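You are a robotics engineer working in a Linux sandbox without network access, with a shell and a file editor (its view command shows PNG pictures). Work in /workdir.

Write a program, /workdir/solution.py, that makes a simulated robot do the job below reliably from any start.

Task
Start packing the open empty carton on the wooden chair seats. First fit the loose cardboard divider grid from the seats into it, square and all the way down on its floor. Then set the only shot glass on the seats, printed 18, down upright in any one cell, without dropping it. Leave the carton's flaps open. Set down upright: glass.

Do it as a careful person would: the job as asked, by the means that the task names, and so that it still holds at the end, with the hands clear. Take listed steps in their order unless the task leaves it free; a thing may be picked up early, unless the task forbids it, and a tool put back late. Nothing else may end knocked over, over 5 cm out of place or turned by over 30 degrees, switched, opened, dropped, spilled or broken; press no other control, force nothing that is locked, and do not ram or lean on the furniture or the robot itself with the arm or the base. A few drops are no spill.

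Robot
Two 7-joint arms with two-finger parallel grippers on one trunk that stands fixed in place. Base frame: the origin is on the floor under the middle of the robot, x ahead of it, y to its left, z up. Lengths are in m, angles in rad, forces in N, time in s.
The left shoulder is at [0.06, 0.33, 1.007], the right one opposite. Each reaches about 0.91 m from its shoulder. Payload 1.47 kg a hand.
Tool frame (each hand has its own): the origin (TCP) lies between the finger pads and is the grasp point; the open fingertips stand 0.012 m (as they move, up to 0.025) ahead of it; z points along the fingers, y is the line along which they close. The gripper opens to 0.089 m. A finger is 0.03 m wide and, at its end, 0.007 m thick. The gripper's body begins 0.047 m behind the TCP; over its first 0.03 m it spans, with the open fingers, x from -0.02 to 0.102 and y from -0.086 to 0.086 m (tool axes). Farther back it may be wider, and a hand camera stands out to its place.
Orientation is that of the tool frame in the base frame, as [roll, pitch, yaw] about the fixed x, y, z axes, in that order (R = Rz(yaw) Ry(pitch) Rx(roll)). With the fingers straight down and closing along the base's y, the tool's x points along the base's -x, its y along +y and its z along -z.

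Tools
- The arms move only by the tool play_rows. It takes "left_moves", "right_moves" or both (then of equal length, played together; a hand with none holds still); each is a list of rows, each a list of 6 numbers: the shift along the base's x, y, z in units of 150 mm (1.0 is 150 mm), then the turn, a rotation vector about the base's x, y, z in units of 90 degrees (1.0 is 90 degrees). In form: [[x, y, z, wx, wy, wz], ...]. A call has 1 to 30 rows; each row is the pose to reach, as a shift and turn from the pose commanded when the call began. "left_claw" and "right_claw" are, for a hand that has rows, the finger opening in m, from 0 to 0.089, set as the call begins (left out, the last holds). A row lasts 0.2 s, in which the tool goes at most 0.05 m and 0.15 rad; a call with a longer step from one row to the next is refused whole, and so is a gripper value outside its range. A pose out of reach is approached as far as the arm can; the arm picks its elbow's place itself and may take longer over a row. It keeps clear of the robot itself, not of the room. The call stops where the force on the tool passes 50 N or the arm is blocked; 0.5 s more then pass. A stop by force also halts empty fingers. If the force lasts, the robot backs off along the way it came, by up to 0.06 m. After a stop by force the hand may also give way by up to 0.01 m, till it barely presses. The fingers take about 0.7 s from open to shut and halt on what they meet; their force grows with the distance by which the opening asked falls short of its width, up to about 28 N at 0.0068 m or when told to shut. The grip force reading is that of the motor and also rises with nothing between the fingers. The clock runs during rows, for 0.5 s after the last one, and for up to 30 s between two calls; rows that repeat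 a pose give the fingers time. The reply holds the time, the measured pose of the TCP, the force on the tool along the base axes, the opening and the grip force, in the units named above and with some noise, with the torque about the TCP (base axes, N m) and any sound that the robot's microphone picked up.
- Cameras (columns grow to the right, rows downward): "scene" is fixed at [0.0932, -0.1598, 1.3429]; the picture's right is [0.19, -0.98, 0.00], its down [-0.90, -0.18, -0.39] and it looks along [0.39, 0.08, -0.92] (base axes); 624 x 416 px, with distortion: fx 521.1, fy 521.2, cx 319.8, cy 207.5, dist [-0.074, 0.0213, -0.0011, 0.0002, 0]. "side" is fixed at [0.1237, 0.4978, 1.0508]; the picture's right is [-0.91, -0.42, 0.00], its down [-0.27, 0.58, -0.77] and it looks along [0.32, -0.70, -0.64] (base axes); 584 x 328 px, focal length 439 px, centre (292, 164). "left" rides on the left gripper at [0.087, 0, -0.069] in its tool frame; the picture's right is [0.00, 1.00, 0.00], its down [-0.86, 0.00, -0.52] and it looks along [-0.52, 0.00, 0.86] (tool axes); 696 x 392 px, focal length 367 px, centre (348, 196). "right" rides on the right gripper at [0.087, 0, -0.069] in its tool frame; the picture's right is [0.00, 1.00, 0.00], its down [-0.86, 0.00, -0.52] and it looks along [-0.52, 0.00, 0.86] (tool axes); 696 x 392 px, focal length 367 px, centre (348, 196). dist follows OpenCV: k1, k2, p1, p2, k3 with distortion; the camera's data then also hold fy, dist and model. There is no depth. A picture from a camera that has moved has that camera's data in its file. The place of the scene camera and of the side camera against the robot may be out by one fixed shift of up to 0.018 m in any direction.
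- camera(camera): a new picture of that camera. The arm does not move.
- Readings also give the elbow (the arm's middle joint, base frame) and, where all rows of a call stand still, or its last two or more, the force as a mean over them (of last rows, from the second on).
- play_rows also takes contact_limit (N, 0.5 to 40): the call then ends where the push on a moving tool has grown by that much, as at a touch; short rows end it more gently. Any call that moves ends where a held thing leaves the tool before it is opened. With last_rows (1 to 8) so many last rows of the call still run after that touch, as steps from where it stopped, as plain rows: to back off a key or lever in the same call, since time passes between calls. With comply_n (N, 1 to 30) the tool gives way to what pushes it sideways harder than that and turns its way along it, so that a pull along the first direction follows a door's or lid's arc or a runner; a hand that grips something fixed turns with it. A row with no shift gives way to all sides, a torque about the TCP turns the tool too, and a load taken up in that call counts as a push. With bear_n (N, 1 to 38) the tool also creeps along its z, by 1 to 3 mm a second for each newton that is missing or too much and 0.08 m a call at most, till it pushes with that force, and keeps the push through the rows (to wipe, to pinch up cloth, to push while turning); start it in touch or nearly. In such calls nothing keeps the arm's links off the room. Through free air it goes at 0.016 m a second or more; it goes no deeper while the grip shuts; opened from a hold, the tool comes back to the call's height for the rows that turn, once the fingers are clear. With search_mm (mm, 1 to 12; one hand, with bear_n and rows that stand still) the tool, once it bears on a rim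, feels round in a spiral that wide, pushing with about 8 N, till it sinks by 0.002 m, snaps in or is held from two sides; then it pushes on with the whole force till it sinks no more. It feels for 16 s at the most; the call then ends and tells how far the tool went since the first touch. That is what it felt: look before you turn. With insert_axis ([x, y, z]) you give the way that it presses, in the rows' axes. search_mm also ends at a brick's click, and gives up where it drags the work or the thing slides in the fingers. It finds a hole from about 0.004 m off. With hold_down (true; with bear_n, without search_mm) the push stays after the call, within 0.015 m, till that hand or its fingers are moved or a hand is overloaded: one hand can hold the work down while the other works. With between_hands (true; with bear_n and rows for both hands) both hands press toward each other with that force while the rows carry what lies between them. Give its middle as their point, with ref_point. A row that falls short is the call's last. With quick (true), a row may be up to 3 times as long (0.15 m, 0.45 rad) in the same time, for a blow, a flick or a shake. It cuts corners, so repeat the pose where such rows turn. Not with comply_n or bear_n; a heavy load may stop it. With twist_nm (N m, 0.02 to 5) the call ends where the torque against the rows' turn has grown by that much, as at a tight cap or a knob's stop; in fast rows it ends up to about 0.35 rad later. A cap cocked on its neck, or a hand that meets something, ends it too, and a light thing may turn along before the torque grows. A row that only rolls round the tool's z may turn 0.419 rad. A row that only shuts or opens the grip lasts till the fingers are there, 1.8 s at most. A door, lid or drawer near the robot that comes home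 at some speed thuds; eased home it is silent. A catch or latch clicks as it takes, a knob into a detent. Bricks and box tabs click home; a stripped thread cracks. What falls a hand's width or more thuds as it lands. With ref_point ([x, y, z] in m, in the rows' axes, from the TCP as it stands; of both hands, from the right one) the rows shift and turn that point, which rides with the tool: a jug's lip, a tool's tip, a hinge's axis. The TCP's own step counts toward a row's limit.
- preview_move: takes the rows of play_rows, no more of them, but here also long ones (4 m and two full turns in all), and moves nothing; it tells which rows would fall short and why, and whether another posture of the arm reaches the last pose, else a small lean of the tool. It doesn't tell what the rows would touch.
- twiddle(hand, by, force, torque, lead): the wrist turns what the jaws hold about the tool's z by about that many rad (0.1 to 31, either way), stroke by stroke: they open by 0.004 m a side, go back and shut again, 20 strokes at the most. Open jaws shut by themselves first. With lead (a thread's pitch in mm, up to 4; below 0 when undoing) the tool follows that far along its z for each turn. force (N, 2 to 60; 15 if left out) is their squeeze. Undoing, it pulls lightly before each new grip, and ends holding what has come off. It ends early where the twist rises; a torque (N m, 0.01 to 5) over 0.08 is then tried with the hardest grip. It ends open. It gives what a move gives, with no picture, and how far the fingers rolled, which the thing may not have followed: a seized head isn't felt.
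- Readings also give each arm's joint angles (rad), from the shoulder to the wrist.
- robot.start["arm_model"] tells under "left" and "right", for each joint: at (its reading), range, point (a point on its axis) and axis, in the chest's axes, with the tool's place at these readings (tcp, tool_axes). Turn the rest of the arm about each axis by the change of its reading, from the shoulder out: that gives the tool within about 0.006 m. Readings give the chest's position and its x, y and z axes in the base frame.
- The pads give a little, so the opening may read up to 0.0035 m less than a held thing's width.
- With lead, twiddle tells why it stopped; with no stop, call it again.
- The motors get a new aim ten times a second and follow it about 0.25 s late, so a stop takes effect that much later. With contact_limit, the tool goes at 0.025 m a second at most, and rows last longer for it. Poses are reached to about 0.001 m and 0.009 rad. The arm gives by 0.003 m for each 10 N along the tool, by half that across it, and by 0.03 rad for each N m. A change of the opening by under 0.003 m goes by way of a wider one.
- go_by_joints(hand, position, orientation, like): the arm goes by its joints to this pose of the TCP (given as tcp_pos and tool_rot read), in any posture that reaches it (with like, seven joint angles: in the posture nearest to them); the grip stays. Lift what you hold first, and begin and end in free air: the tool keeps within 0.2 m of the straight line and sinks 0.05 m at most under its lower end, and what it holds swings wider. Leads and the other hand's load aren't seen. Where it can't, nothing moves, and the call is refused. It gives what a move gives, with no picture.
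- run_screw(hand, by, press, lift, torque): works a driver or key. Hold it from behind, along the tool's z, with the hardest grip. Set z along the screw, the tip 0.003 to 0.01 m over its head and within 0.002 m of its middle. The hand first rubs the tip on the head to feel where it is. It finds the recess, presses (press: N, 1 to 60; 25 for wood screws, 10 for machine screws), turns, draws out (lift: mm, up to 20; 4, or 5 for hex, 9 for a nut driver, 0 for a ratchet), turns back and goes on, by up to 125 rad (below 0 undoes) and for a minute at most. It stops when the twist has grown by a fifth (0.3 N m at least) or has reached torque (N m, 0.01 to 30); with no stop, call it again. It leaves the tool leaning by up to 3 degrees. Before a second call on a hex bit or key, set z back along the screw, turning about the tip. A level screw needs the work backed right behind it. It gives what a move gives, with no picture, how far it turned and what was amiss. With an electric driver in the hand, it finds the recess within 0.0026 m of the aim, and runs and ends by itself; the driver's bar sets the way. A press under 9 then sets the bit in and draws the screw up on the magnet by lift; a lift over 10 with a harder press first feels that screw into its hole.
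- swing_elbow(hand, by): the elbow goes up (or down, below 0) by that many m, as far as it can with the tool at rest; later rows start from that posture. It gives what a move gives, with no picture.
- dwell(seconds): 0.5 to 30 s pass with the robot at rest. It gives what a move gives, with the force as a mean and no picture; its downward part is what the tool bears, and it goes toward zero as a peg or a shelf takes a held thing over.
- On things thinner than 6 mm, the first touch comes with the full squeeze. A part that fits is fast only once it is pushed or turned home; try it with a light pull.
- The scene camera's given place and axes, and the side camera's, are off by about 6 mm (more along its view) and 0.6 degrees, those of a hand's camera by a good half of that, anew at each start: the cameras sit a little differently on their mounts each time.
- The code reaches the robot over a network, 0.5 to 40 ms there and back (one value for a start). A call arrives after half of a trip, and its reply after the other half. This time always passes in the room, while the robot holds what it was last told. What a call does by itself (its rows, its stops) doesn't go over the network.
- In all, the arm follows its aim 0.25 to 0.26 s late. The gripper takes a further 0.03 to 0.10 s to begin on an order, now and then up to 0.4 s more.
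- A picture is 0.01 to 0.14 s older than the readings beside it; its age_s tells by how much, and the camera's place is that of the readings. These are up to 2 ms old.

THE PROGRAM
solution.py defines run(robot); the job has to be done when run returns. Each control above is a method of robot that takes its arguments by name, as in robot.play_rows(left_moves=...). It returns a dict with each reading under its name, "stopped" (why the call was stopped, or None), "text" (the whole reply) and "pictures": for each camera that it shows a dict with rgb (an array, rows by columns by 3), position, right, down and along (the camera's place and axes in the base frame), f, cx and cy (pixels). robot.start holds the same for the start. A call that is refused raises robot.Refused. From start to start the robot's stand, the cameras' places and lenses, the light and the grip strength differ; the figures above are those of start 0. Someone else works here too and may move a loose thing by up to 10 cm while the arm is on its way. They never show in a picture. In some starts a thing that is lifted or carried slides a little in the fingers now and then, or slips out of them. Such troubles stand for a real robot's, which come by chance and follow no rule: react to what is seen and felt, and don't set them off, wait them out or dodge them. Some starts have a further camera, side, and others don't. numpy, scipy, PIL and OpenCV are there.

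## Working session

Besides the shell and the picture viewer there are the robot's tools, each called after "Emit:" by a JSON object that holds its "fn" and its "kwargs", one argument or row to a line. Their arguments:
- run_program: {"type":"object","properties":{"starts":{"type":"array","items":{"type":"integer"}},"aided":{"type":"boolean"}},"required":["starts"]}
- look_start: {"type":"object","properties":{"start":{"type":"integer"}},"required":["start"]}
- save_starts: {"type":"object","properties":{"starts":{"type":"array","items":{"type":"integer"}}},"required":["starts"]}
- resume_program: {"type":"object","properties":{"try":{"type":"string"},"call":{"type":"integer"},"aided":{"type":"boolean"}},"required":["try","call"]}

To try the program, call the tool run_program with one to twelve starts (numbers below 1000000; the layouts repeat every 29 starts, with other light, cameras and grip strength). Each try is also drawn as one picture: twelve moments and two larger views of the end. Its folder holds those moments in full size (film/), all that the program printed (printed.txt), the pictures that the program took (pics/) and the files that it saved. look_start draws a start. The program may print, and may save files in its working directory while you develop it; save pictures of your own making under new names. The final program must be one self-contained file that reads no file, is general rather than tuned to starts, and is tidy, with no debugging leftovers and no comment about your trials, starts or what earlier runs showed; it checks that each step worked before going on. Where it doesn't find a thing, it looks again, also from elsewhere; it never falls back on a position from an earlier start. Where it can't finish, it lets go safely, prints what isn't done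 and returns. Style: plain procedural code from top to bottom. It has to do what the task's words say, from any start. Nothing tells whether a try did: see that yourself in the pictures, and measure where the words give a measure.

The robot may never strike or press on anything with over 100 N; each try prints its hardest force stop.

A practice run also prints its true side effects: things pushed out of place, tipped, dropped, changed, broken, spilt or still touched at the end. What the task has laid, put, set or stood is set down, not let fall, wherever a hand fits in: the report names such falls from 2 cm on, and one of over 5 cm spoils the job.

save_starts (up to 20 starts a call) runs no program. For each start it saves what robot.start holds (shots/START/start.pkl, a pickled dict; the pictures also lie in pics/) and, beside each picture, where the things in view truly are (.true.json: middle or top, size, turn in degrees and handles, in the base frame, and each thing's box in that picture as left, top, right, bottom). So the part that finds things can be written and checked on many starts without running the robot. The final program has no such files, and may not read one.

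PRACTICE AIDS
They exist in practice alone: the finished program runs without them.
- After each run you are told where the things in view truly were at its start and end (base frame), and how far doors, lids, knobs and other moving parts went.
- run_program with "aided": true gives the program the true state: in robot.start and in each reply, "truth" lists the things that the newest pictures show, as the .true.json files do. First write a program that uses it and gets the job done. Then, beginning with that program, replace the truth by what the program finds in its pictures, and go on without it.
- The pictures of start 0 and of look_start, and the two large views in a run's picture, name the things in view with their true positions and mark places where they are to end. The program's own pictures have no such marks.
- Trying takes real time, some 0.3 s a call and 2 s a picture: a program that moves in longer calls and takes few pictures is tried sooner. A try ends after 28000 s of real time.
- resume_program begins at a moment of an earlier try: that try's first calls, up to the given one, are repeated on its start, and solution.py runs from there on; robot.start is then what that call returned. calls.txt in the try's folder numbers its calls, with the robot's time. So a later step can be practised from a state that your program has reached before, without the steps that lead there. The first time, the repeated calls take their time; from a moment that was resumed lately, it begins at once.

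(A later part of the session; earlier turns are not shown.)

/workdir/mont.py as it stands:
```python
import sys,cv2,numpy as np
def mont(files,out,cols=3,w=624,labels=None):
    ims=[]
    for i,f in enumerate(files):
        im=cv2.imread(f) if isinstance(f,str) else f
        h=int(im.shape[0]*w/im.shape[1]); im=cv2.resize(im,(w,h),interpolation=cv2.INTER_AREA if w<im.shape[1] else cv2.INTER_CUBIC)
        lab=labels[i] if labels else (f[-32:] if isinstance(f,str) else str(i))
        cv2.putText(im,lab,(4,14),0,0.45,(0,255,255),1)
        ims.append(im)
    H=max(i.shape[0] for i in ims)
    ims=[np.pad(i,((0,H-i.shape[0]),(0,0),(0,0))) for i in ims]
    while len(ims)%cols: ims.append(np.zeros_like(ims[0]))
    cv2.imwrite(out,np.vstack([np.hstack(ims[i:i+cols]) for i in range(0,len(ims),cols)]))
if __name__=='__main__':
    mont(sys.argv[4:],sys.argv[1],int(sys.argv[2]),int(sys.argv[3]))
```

View /workdir/v/a.png

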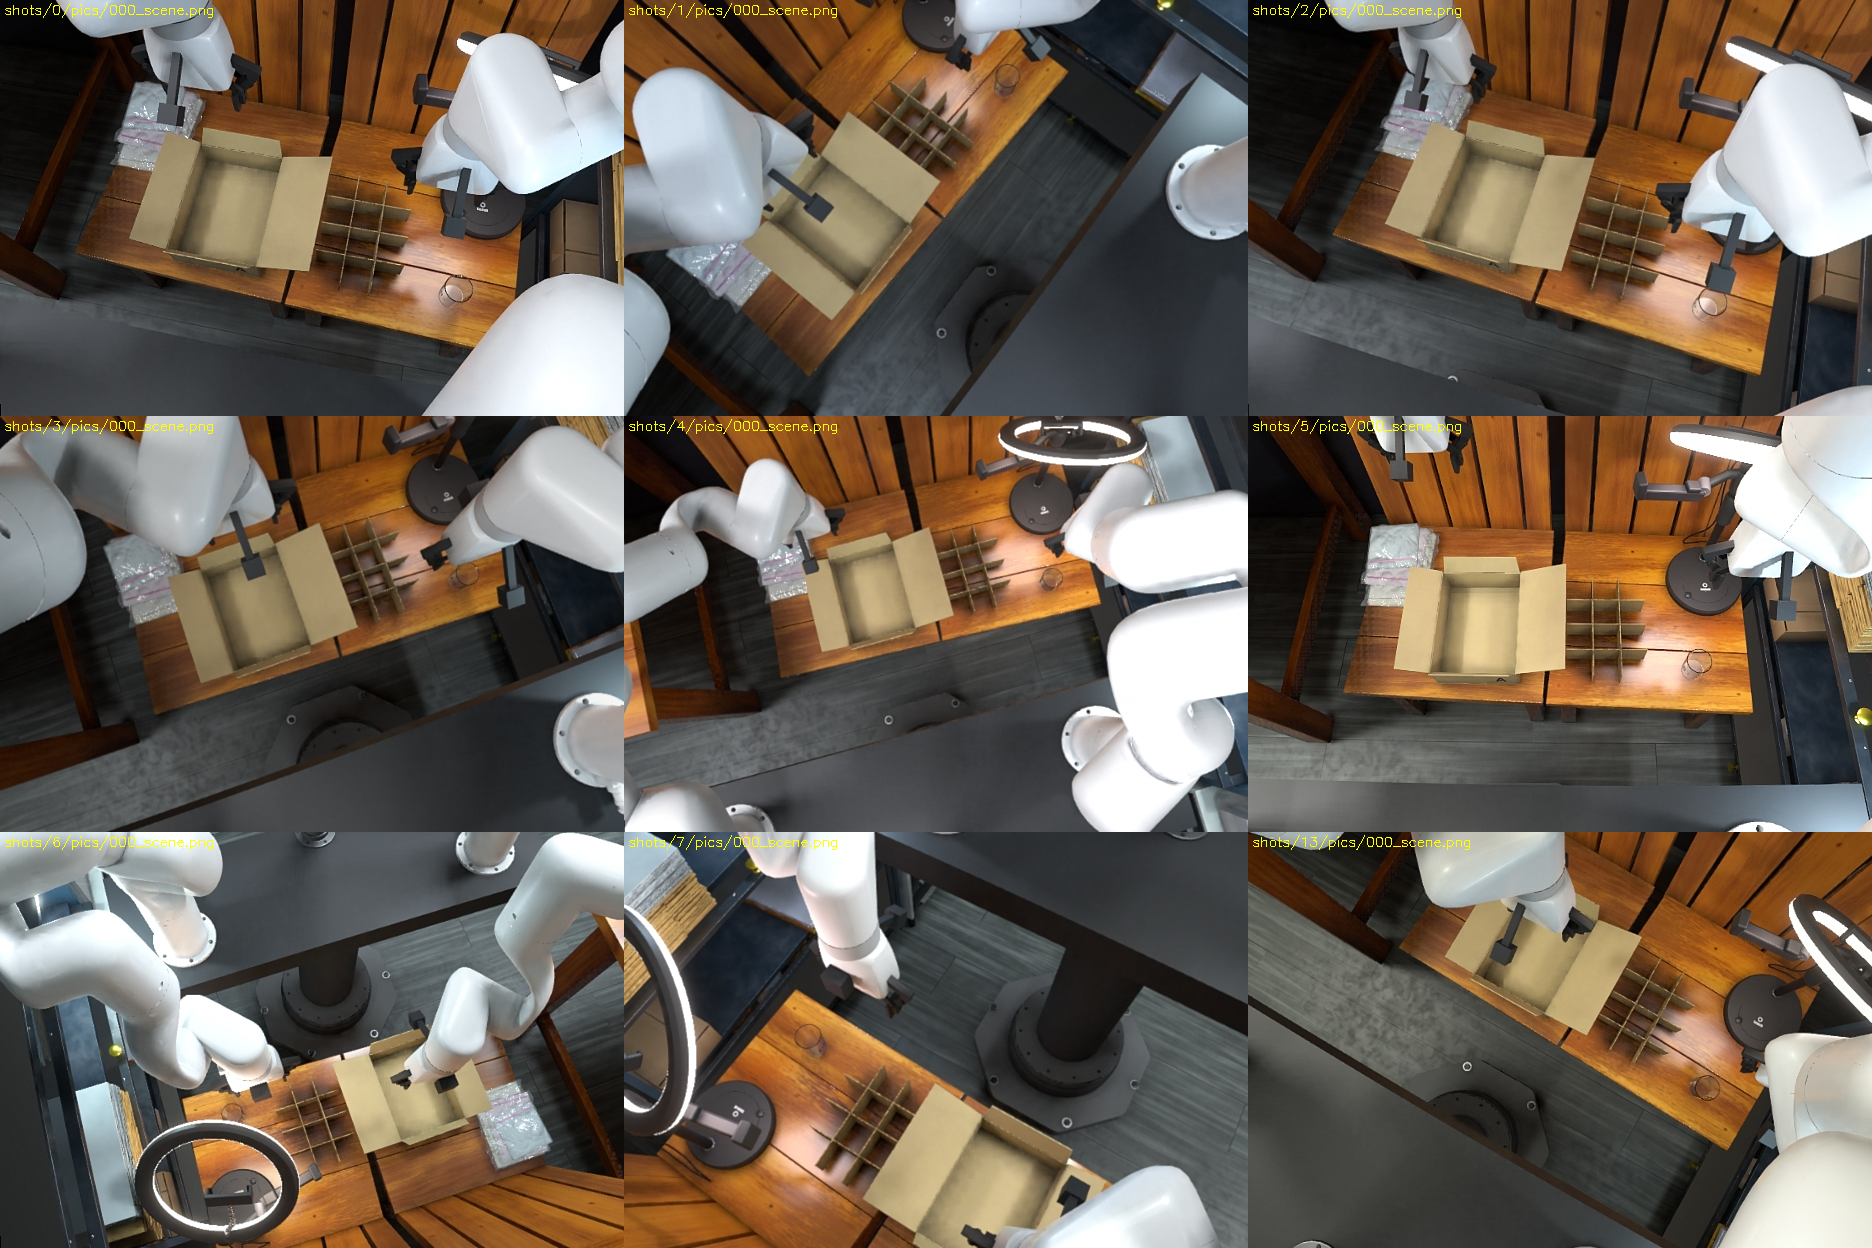

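View /workdir/v/b.png

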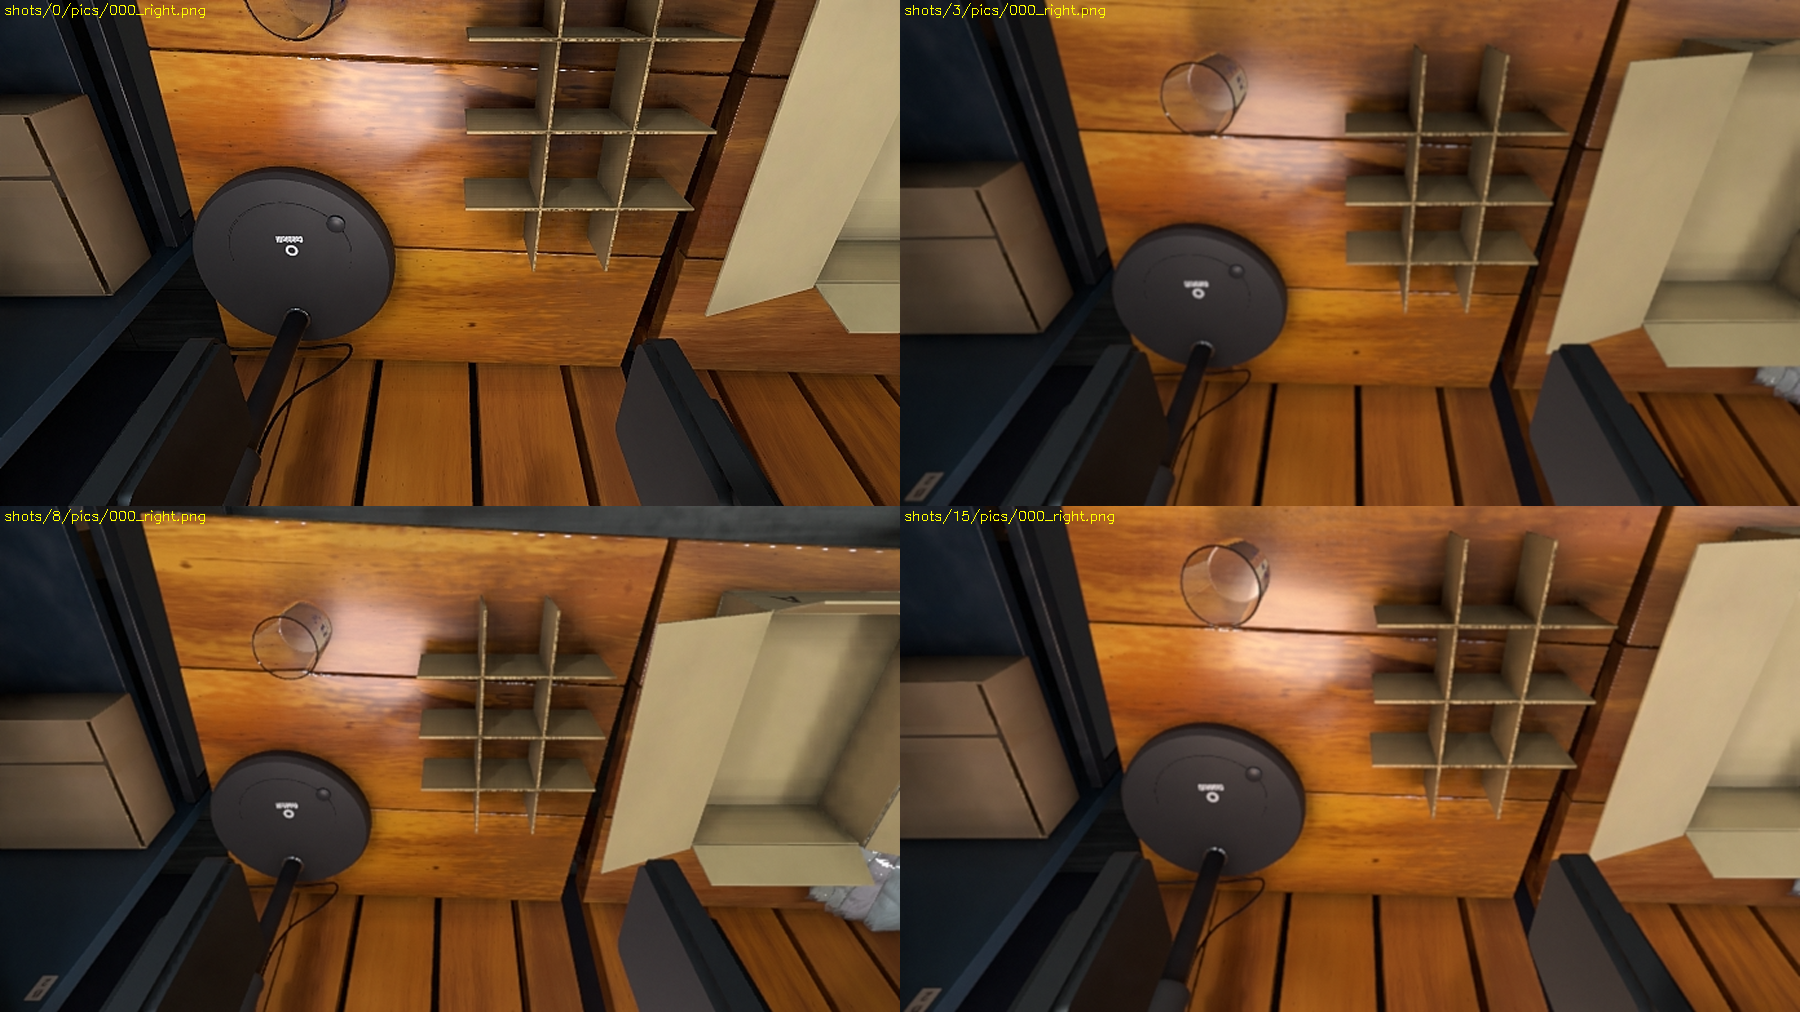

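```bash
cd /workdir; mkdir -p dev; cat > dev/base.py <<'E'
import numpy as np, pickle, time
from scipy.spatial.transform import Rotation as Rot
LAST={}
LOG=[]
def pose(hand,r=None):
    r=r or LAST['r']
    return np.array(r[hand+'_tcp_pos'],float),Rot.from_euler('xyz',r[hand+'_tool_rot']).as_matrix()
def down(yaw=0.0,lean=0.0):
    """fingers down; yaw about z from default; lean>0 turns camera view toward straight down"""
    return (Rot.from_euler('z',yaw)*Rot.from_matrix(np.diag([-1.,1,-1]))*Rot.from_euler('y',lean)).as_matrix()
def rows_to(hand,p,R,step=0.04,turn=0.12,hold=1):
    p0,R0=pose(hand)
    d=np.array(p)-p0; w=Rot.from_matrix(R@R0.T).as_rotvec() if R is not None else np.zeros(3)
    n=int(max(1,np.ceil(np.linalg.norm(d)/step),np.ceil(np.linalg.norm(w)/turn)))
    rows=[list(np.r_[d/0.15,w/(np.pi/2)]*k/n) for k in range(1,n+1)]
    return rows+[rows[-1]]*hold
def move(robot,hand,p,R=None,claw=None,step=0.04,hold=1,**kw):
    rows=rows_to(hand,p,R,step,hold=hold)
    a={hand+'_moves':[[float(v) for v in r] for r in rows[:30]]}
    if claw is not None: a[hand+'_claw']=claw
    r=robot.play_rows(**a,**kw); LAST['r']=r
    q,Q=pose(hand)
    print(f"t={r['time']:.1f} {hand} ->{np.round(p,4)} at {q} rot_err {np.round(Rot.from_matrix(Q@R.T).as_rotvec(),4) if R is not None else ''} F {r[hand+'_force']} M {r[hand+'_moment']} w {r[hand+'_width']} g {r[hand+'_grip_force']} stop {r['stopped']} pics {list(r.get('pictures',{}))}")
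    return r
def snap(robot,cam,tag):
    r=robot.camera(camera=cam)
    pic=dict(r['pictures'][cam]); 
    rec=dict(tag=tag,cam=cam,pic=pic,reading={k:v for k,v in r.items() if k not in('pictures',)})
    LOG.append(rec); pickle.dump(LOG,open('log.pkl','wb'))
    return pic
def truth(r,name):
    t=r.get('truth')
    if isinstance(t,dict): t=t.get('things',t)
    for x in t or []:
        if x['name']==name: return x
E
cat > dev/e1.py <<'E'
def run(robot):
    LAST['r']=robot.start
    print(type(robot.start.get('truth')), str(robot.start.get('truth'))[:300])
    D=np.array([0.45,-0.19]);C=np.array([0.45,0.07]);G=np.array([0.37,-0.37])
    r=move(robot,'left',[0.45,0.30,0.72],down())
    print(r['text']); print(list(r))
    move(robot,'right',[0.38,-0.25,0.68],down(0,0.45)); snap(robot,'right','survey')
    move(robot,'right',[0.36,-0.19,0.56],down(0,0.3)); snap(robot,'right','div')
    move(robot,'right',[0.37,-0.37,0.53],down(0,0.0)); snap(robot,'right','glass')
    move(robot,'right',[0.37,-0.37,0.48],down(0,0.0)); snap(robot,'right','glass2')
    move(robot,'right',[0.37,-0.37,0.60],down(0,0.0))
    move(robot,'right',[0.38,0.0,0.62],down(0,0.3)); 
    move(robot,'right',[0.38,0.07,0.62],down(0,0.3)); snap(robot,'right','carton')
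    move(robot,'right',[0.45,0.07,0.62],down(-np.pi/2,0.0)); snap(robot,'right','carton2')
    move(robot,'right',[0.45,-0.10,0.62],down(-np.pi/2,0.0)); snap(robot,'right','div2')
    # left camera looks at the right hand from the side
    move(robot,'left',[0.45,0.15,0.62],down(-np.pi/2+np.pi,0.0)) if False else None
    snap(robot,'scene','s'); snap(robot,'side','s')
    for w in [0.089,0.05,0.02,0.0]:
        move(robot,'right',[0.45,-0.10,0.62],down(-np.pi/2,0.0),claw=w,hold=5); snap(robot,'right',f'w{w}')
    print(LAST['r']['text'])
E
cat dev/base.py dev/e1.py > solution.py
```

```text
(no output)
```

Emit:
{"fn": "run_program", "kwargs": {
  "starts": [0],
  "aided": true
}}

```text
start 0: the program ran to its end; ended at 26 s after 27 calls; force stops 0; side effects: none; picture: runs/003_start0/film.png
truly, at the start (base frame, m): divider middle [0.45, -0.19, 0.41], turned 180.0 degrees; carton A top [0.45, 0.07, 0.385], turned 180.0 degrees; glass middle [0.37, -0.37, 0.413], turned 180.0 degrees; ring light head middle [0.552, -0.385, 0.813], turned to 0.0 degrees (shut -55.0, open 8.0); ring light middle [0.578, -0.358, 0.556], turned 180.0 degrees; carton a far dust flap middle [0.568, 0.07, 0.468], turned to 112.0 degrees (shut 0.0, open 125.0); right wooden chair middle [0.56, -0.289, 0.495], turned 178.0 degrees; carton a narrow flap middle [0.45, 0.184, 0.463], turned to 160.0 degrees (shut 0.0, open 170.0); carton a wide flap middle [0.45, -0.061, 0.469], turned to 160.4 degrees (shut 0.0, open 170.0); ring light power button middle [0.534, -0.372, 0.406], slid to -0.0 (shut 0.0, open 0.002); carton a near dust flap middle [0.332, 0.07, 0.468], turned to 112.0 degrees (shut 0.0, open 125.0); left wooden chair middle [0.578, 0.134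, 0.495], turned 178.0 degrees; carton middle [0.45, 0.07, 0.416], turned 180.0 degrees; smallest bag pack middle [0.633, 0.275, 0.438]; small flat carton middle [0.441, -0.672, 0.71], turned 178.0 degrees; short bag pack middle [0.62, 0.27, 0.422], turned -94.0 degrees
truly, at the end (base frame, m): divider middle [0.45, -0.19, 0.41], turned 180.0 degrees; carton A top [0.45, 0.07, 0.385], turned 180.0 degrees; glass middle [0.37, -0.37, 0.413], turned 180.0 degrees; carton a wide flap middle [0.45, -0.061, 0.469], turned to 160.4 degrees (shut 0.0, open 170.0); carton a far dust flap middle [0.568, 0.07, 0.468], turned to 112.0 degrees (shut 0.0, open 125.0); carton a near dust flap middle [0.332, 0.07, 0.468], turned to 112.0 degrees (shut 0.0, open 125.0); carton middle [0.45, 0.07, 0.416], turned 180.0 degrees; carton a narrow flap middle [0.45, 0.184, 0.463], turned to 160.0 degrees (shut 0.0, open 170.0); right wooden chair middle [0.56, -0.289, 0.495], turned 178.0 degrees; smallest bag pack middle [0.633, 0.275, 0.438]; left wooden chair middle [0.578, 0.134, 0.495], turned 178.0 degrees; short bag pack middle [0.62, 0.27, 0.422], turned -94.0 degrees; ring light power button middle [0.539, -0.361, 0.406], slid to -0.0 (shut 0.0, open 0.002); ring light middle [0.584, -0.352, 0.556], turned 175.0 degrees; medium bag pack middle [0.61, 0.267, 0.406], turned -88.0 degrees; long bag pack middle [0.606, 0.265, 0.39], turned -92.0 degrees
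truly, parts that move: ring light head turns from -55 (shut) to 8 (open) degrees: 0 at the start, 0 to 8 on the way, 7.9 at the end; carton a far dust flap turns from 0 (shut) to 125 (open) degrees: 112 at the start, 112 to 112 on the way, 112 at the end; carton a narrow flap turns from 0 (shut) to 170 (open) degrees: 160 at the start, 160 to 160 on the way, 160 at the end; carton a wide flap turns from 0 (shut) to 170 (open) degrees: 160.4 at the start, 160.4 to 160.4 on the way, 160.4 at the end; ring light power button slides from 0 (shut) to 2 (open) mm: -0 at the start, -0 to -0 on the way, -0 at the end; carton a near dust flap turns from 0 (shut) to 125 (open) degrees: 112 at the start, 112 to 112 on the way, 112 at the end; second cabinet door turns from 0 (shut) to 92 (open) degrees: 89.8 at the start, 89.8 to 89.8 on the way, 89.8 at the end
] at [ 0.3708 -0.3699  0.4788] rot_err [-0.0006  0.002  -0.0006] F [-0.1, -0.7, 0.5] M [-0.02, -0.02, -0.01] w 0.0888 g 0.0 stop None pics []
t=9.6 right ->[ 0.37 -0.37  0.6 ] at [ 0.3682 -0.3683  0.6023] rot_err [-0.0016 -0.004  -0.0006] F [0.5, 0.6, 0.5] M [-0.03, 0.0, 0.0] w 0.0888 g 0.0 stop None pics []
t=12.4 right ->[0.38 0.   0.62] at [ 0.38   -0.0014  0.6187] rot_err [ 0.0015  0.002  -0.0001] F [0.5, 0.1, 0.5] M [0.01, -0.04, 0.01] w 0.0888 g 0.0 stop None pics []
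t=13.7 right ->[0.38 0.07 0.62] at [0.3783 0.0708 0.6193] rot_err [0.0015 0.     0.0001] F [0.6, -0.4, 0.7] M [0.01, -0.03, 0.0] w 0.0888 g 0.1 stop None pics []
t=17.3 right ->[0.45 0.07 0.62] at [0.4525 0.0701 0.6203] rot_err [ 0.003   0.0036 -0.0028] F [-0.2, -0.4, -0.3] M [-0.03, -0.01, 0.0] w 0.0888 g 0.3 stop None pics []
t=19.1 right ->[ 0.45 -0.1   0.62] at [ 0.449  -0.1008  0.6192] rot_err [-0.004   0.0004  0.0002] F [-0.4, -0.4, -0.5] M [0.02, 0.01, -0.01] w 0.0888 g 0.1 stop None pics []
t=20.9 right ->[ 0.45 -0.1   0.62] at [ 0.4503 -0.1002  0.6202] rot_err [-0.004   0.0004  0.0002] F [-0.1, 0.3, 0.3] M [-0.01, 0.02, -0.02] w 0.0888 g 0.0 stop None pics []
t=22.7 right ->[ 0.45 -0.1   0.62] at [ 0.45   -0.0994  0.6201] rot_err [0.006  0.0026 0.0002] F [-1.3, 0.4, -0.4] M [-0.02, 0.0, 0.0] w 0.0502 g 0.0 stop None pics []
t=24.5 right ->[ 0.45 -0.1   0.62] at [ 0.4501 -0.1001  0.6202] rot_err [-0.002  -0.0086 -0.0008] F [0.0, -0.2, 0.2] M [-0.01, -0.01, -0.01] w 0.0201 g 0.0 stop None pics []
t=26.2 right ->[ 0.45 -0.1   0.62] at [ 0.4504 -0.0997  0.62  ] rot_err [0.005  0.0004 0.0072] F [-0.1, 0.0, 0.1] M [0.02, -0.01, -0.01] w 0.0001 g 22.5 stop None pics []
time: 26.2
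left_tcp_pos: [0.4495, 0.3003, 0.7193]
left_tool_rot: [-3.141, 0.0, -3.142]
left_force: [-1.0, 0.1, 0.6]
left_mean force: [-0.11, 0.13, 0.11]
left_moment: [0.0, 0.01, 0.03]
left_width: 0.0889
left_grip_force: 0.2
left_joint angles: [-0.227, 0.323, 0.258, 2.525, -0.265, 0.314, -2.869]
left_elbow: [0.2005, 0.3494, 1.2714]
right_tcp_pos: [0.4504, -0.0997, 0.62]
right_tool_rot: [3.142, -0.005, 1.578]
right_force: [-0.1, 0.0, 0.1]
right_mean force: [-0.16, 0.06, 0.09]
right_moment: [0.02, -0.01, -0.01]
right_width: 0.0001
right_grip_force: 22.5
right_joint angles: [0.449, 0.74, 0.056, 2.211, -0.176, 0.192, -0.915]
right_elbow: [0.2715, -0.2253, 1.1896]
right joints allow a turn about the tool's z of: [4.887, -2.793]
chest position: [0.0, -0.0, 1.0071]
chest axes: [[1.0, 0.0, 0.0], [0.0, 1.0, 0.0], [0.0, 0.0, 1.0]]
```

```bash
cd /workdir; ls runs/003_start0 runs/003_start0/pics runs/003_start0/film; head -c 3000 runs/003_start0/printed.txt; cat runs/003_start0/calls.txt | cut -c1-150 | head -8
```

```text
runs/003_start0:
calls.txt
film
film.png
log.pkl
pics
printed.txt
solution.py

runs/003_start0/film:
00_0s.png
01_5s.png
02_5s.png
03_12s.png
04_12s.png
05_19s.png
06_19s.png
07_19s.png
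08_19s.png
09_24s.png
10_24s.png
11_26s.png

runs/003_start0/pics:
000_left.json
000_left.png
000_right.json
000_right.png
000_scene.json
000_scene.png
000_side.json
000_side.png
003_right.json
003_right.png
006_right.json
006_right.png
008_right.json
008_right.png
010_right.json
010_right.png
015_right.json
015_right.png
017_right.json
017_right.png
020_right.json
020_right.png
021_scene.json
021_scene.png
022_side.json
022_side.png
024_right.json
024_right.png
026_right.json
026_right.png
029_right.json
029_right.png
031_right.json
031_right.png
<class 'list'> [{'name': 'divider', 'centre': [0.45, -0.19, 0.41], 'size': [0.216, 0.161, 0.056], 'yaw': 180.0, 'tilt': 0, 'foot_top_z': [0.382, 0.438]}, {'name': 'carton A', 'top': [0.45, 0.07, 0.385], 'size': [0.218, 0.163], 'yaw': 180.0}, {'name': 'glass', 'centre': [0.37, -0.37, 0.413], 'size': [0.051, 0.051, 
t=2.0 left ->[0.45 0.3  0.72] at [0.4496 0.3006 0.719 ] rot_err [-0.0006  0.     -0.0016] F [0.0, 0.5, -0.2] M [0.02, -0.01, 0.01] w 0.0889 g 0.1 stop None pics []
time: 2.0
left_tcp_pos: [0.4496, 0.3006, 0.719]
left_tool_rot: [-3.141, 0.0, 3.14]
left_force: [0.0, 0.5, -0.2]
left_moment: [0.02, -0.01, 0.01]
left_width: 0.0889
left_grip_force: 0.1
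left_joint angles: [-0.227, 0.323, 0.258, 2.525, -0.265, 0.312, -2.873]
left_elbow: [0.2031, 0.3501, 1.2715]
right_tcp_pos: [0.4411, -0.2852, 0.6721]
right_tool_rot: [3.141, 0.002, -3.142]
right_force: [0.7, -0.8, -0.1]
right_moment: [0.01, 0.01, 0.02]
right_width: 0.0888
right_grip_force: 0.2
right_joint angles: [-0.309, 0.504, 0.304, 2.478, -0.696, 0.229, -2.499]
right_elbow: [0.2421, -0.3714, 1.2354]
left joints allow a turn about the tool's z of: [0.873, -6.283]
chest position: [0.0, -0.0, 1.0071]
chest axes: [[1.0, 0.0001, 0.0], [-0.0001, 1.0, 0.0], [0.0, 0.0, 1.0]]
['stopped', 'text', 'time', 'left_tcp_pos', 'left_tool_rot', 'left_force', 'left_moment', 'left_width', 'left_grip_force', 'left_joint angles', 'left_elbow', 'right_tcp_pos', 'right_tool_rot', 'right_force', 'right_moment', 'right_width', 'right_grip_force', 'right_joint angles', 'right_elbow', "left joints allow a turn about the tool's z of", 'chest position', 'chest axes', 'truth', 'pictures']
t=3.5 right ->[ 0.38 -0.25  0.68] at [ 0.3807 -0.2505  0.6822] rot_err [-0.0032  0.002  -0.002 ] F [0.2, -0.7, -0.6] M [0.03, -0.03, 0.0] w 0.0888 g 0.0 stop None pics []
t=5.1 right ->[ 0.36 -0.19  0.56] at [ 0.359  -0.1906  0.5586] rot_err [ 0.0034 -0.004   0.0025] F [0.5, -0.4, 0.4] M [-0.01, 0.0, 0.01] w 0.0888 g 0.0 stop None pics []
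t=6.8 right ->[ 0.37 -0.37  0.53] at [ 0.3713 -0.3705  0.5304] rot_err [-0.0006  0.002  -0.0006] F [-0.1, 1.1, -0.5] M [-0.01, 0.02, -0.01] w 0.0888 g 0.1 stop None pics []
t=8.0 right ->[ 0.37 -0.37  0.48] at [ 0.3708 -0.3699  0.4788] rot_err [-0.0006  0.002  -0.0006] F [-0.1, -0.7, 0.5] M [-0.02, -0.02, -0.01] w 0.0888 g 0.0 stop None pics []
t=9.6 right ->[ 0.37 -0.37  0.6 ] at [ 0.3682 -0.3683  0.6023] rot_err [-0.0016 -0.004  -0.0006] F [0.5, 0.6, 0.5] M [-0.03, 0.0, 0.0] w 0.0888 g 0.0 stop None pics []
t=12.4 right ->[0.38 0.   0.62] at [ 0.38   -0.0014  0.6187] rot_err [ 0.0015  0.002  -0.0001] F [0.5, 0.1, 0.5] M [0.01, -0.04, 0.01] w 0.0888 g 0.0 stop None pics []
t=13.7 right ->[0.38 0.07 0.62] at [0.3783 0.0708 0.6193] rot_err [0.0015 0.     0.0001] F [0.6, -0.4, 0.7] M [0.01, -0.03, 0.0] w 0.0888 g 0.1 stop None pics []
t=17.3 right ->[0.45 0.07 0.62] at [0.4525 0.0701 0.6203] rot_err [ 0.003   0.0036 -0.0028] F [-0.2, -0.4, -0.3] M [-0.03, -0.01, 0.0] w 0.0888 g 0.3 stop None pics []
t=191 2.0 s play_rows
2 3.5 s play_rows
3 3.6 s camera
4 5.1 s play_rows
5 5.1 s camera
6 6.8 s play_rows
7 6.9 s camera
8 8.0 s play_rows
```

View /workdir/runs/003_start0/film.png

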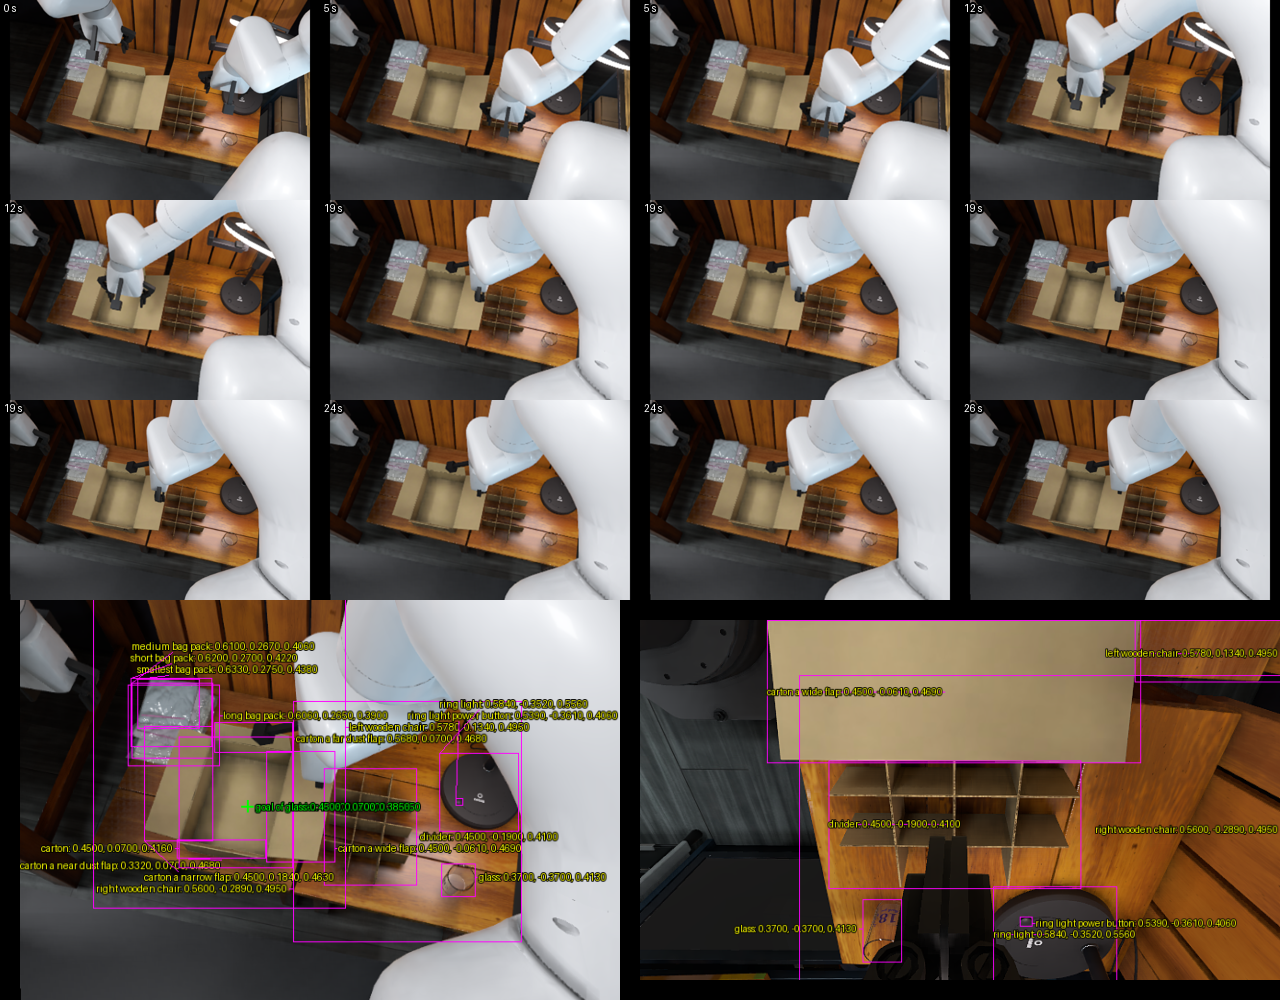

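```bash
cd /workdir; python3 mont.py v/a.png 2 900 runs/003_start0/pics/{003,006,008,010,015,017}_right.png; python3 mont.py v/b.png 2 696 runs/003_start0/pics/{024,026,029,031}_right.png; python3 - <<'E'
import pickle
L=pickle.load(open('/workdir/runs/003_start0/log.pkl','rb'))
for r in L:
    t={x['name']:x for x in r['reading']['truth']}
    print(r['tag'],r['reading']['right_tcp_pos'],r['reading']['right_joint angles'],r['reading']['right_elbow'],t.get('ring light',{}).get('centre'),t.get('ring light head',{}).get('now'),r['pic']['age_s'])
E
```

```text
Traceback (most recent call last):
  File "<stdin>", line 5, in <module>
KeyError: 'right_tcp_pos'
```

View /workdir/v/a.png

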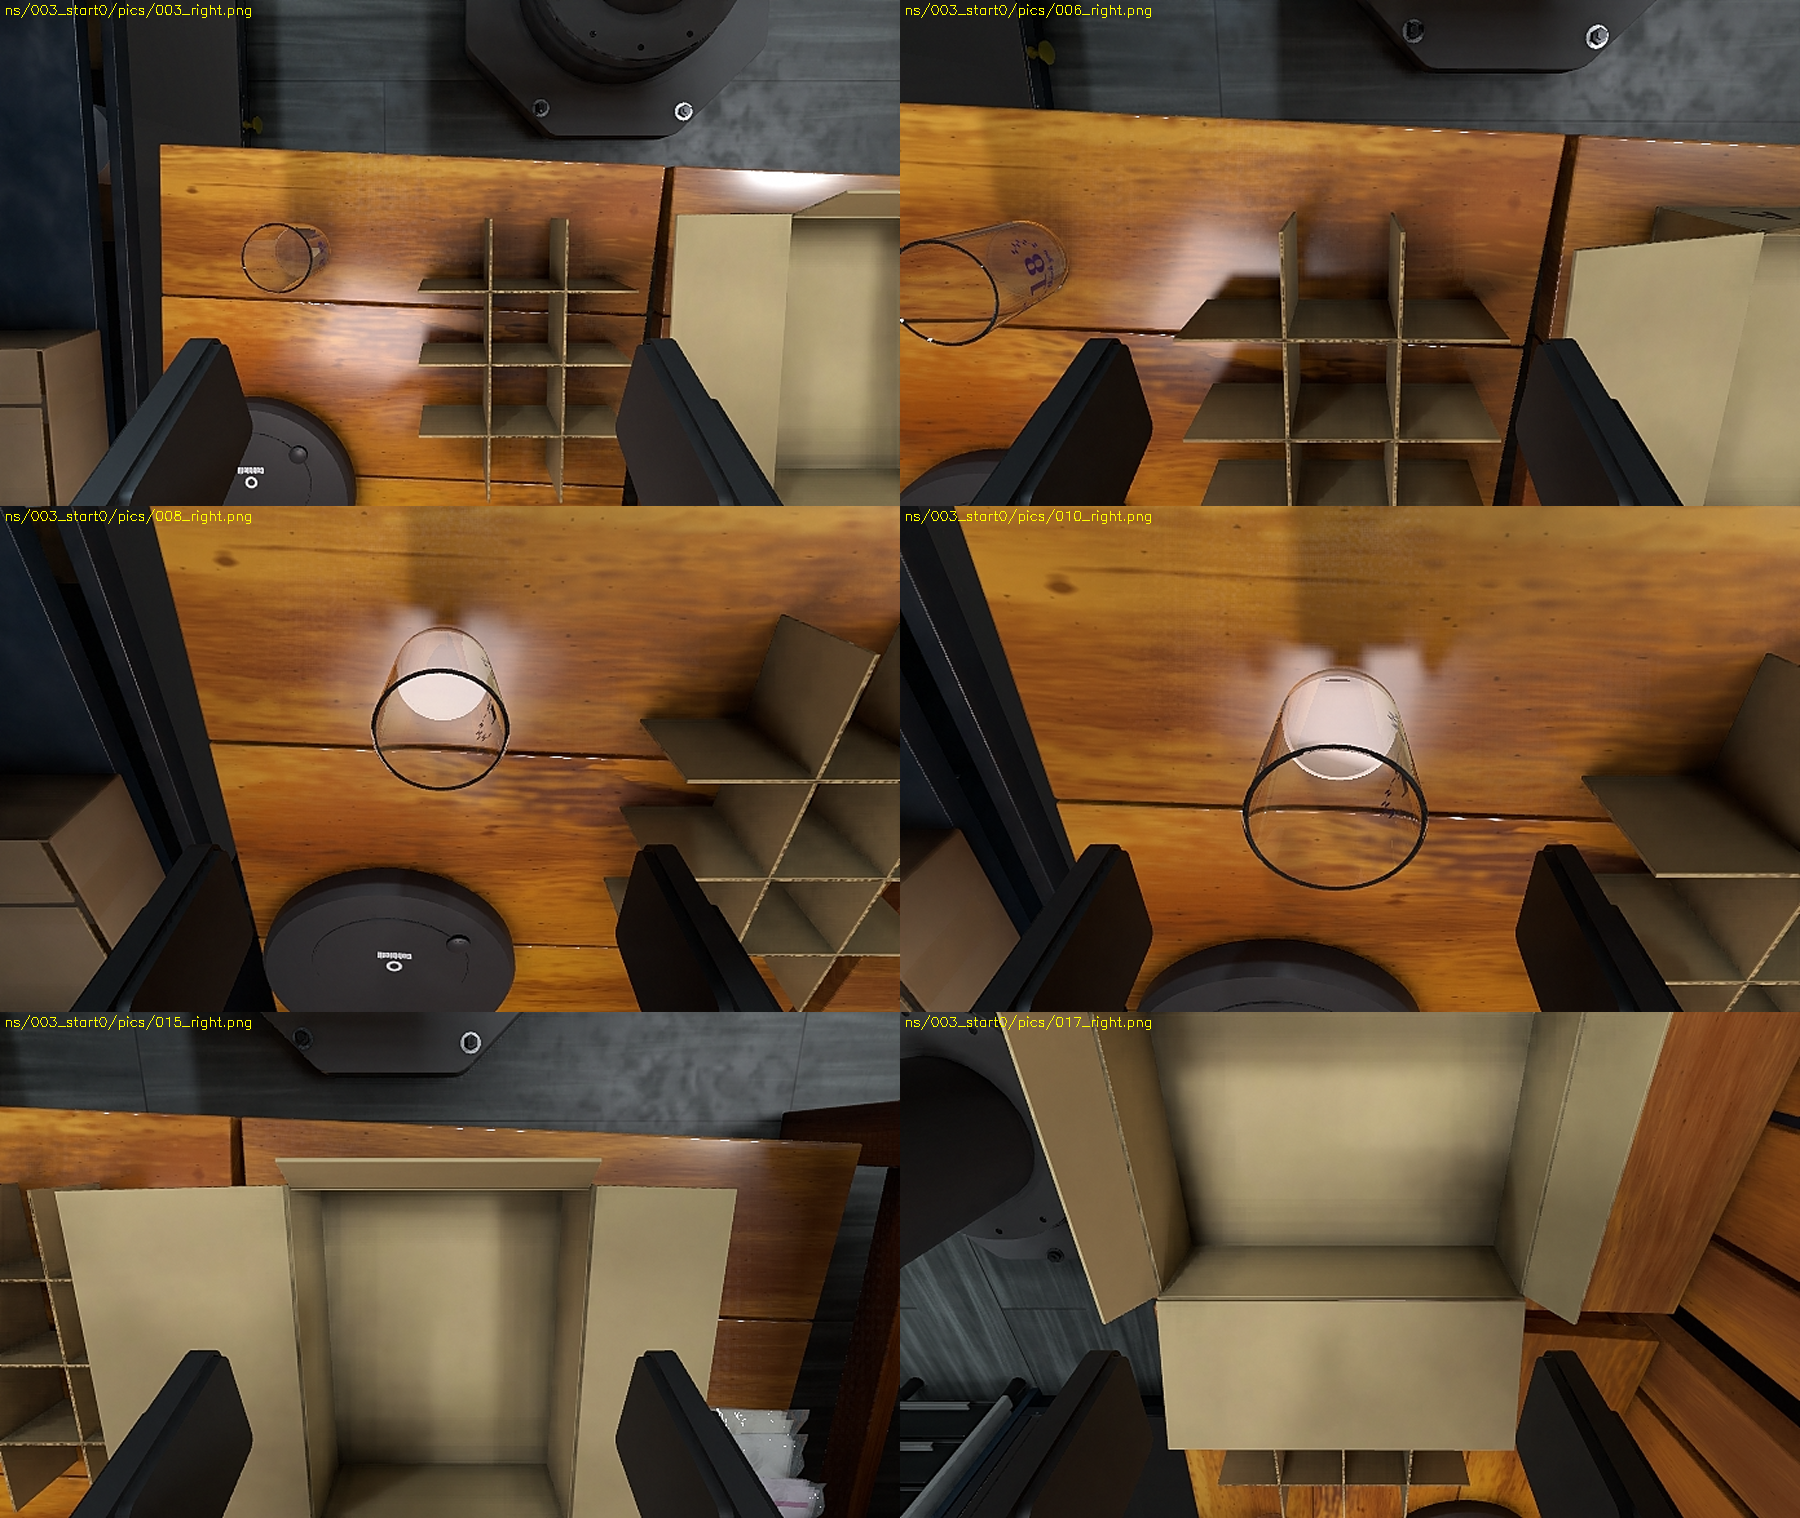

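View /workdir/v/b.png

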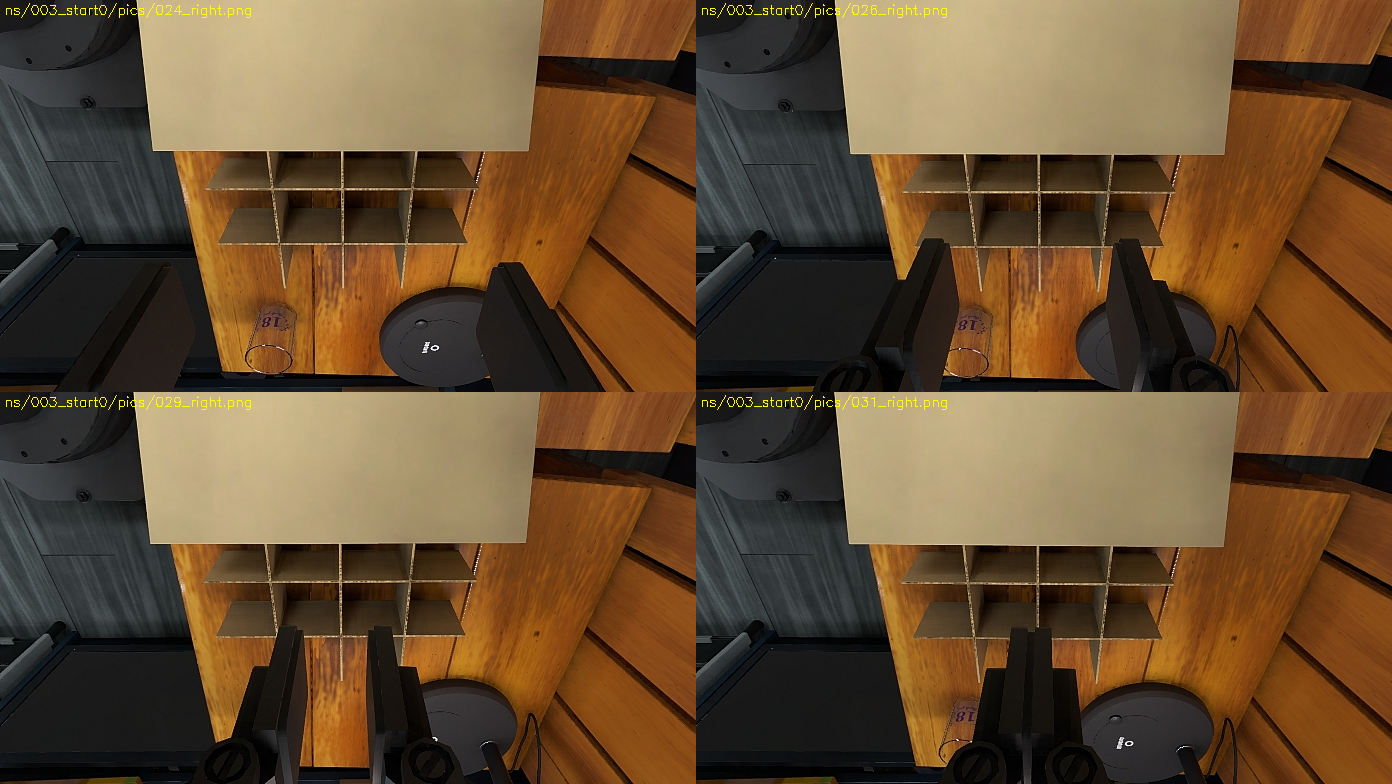

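```bash
cd /workdir; cat > dev/e2.py <<'E'
def step(robot,d=(0,0,0),w=(0,0,0),n=1,**kw):
    row=[float(v) for v in np.r_[np.array(d)/0.15,np.array(w)/(np.pi/2)]]
    r=robot.play_rows(right_moves=[row]*n,**kw); LAST['r']=r
    q,Q=pose('right')
    print(f"t={r['time']:.1f} d{np.round(np.array(d)*1e3,2)} w{np.round(np.array(w)*1e3,1)} at {np.round(q*1e3,1)} rot {np.round(Rot.from_matrix(Q@LAST['R'].T).as_rotvec()*1e3,1)} J {r['right_joint angles']} F {r.get('right_mean force')}")
def run(robot):
    LAST['r']=robot.start
    move(robot,'left',[0.45,0.30,0.72],down())
    move(robot,'right',[0.35,-0.25,0.68],down(0,0))
    move(robot,'right',[0.40,0.0,0.66],down(0,0))
    LAST['R']=down(-np.pi/2)
    move(robot,'right',[0.45,0.07,0.55],LAST['R'])
    for i in range(3): step(robot)
    for ax in range(3):
        for s in [1]*6+[-1]*8+[1]*2: step(robot,w=np.eye(3)[ax]*0.002*s)
    for ax in range(3):
        for s in [1]*4+[-1]*4: step(robot,d=np.eye(3)[ax]*0.0004*s)
    for i in range(4): step(robot,d=[0,0,-0.01])
    # fingertip reach against the opening, on the carton floor
    for w in [0.0,0.02,0.04,0.05,0.06,0.07,0.089]:
        move(robot,'right',[0.45,0.07,0.43],LAST['R'],claw=w,hold=4) if w<0.001 else None
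    move(robot,'right',[0.45,0.07,0.60],LAST['R'])
E
sed -i 's/for w in \[0.0,0.02,0.04,0.05,0.06,0.07,0.089\]:/for w in []:/' dev/e2.py
cat dev/base.py dev/e2.py > solution.py
```

```text
(no output)
```

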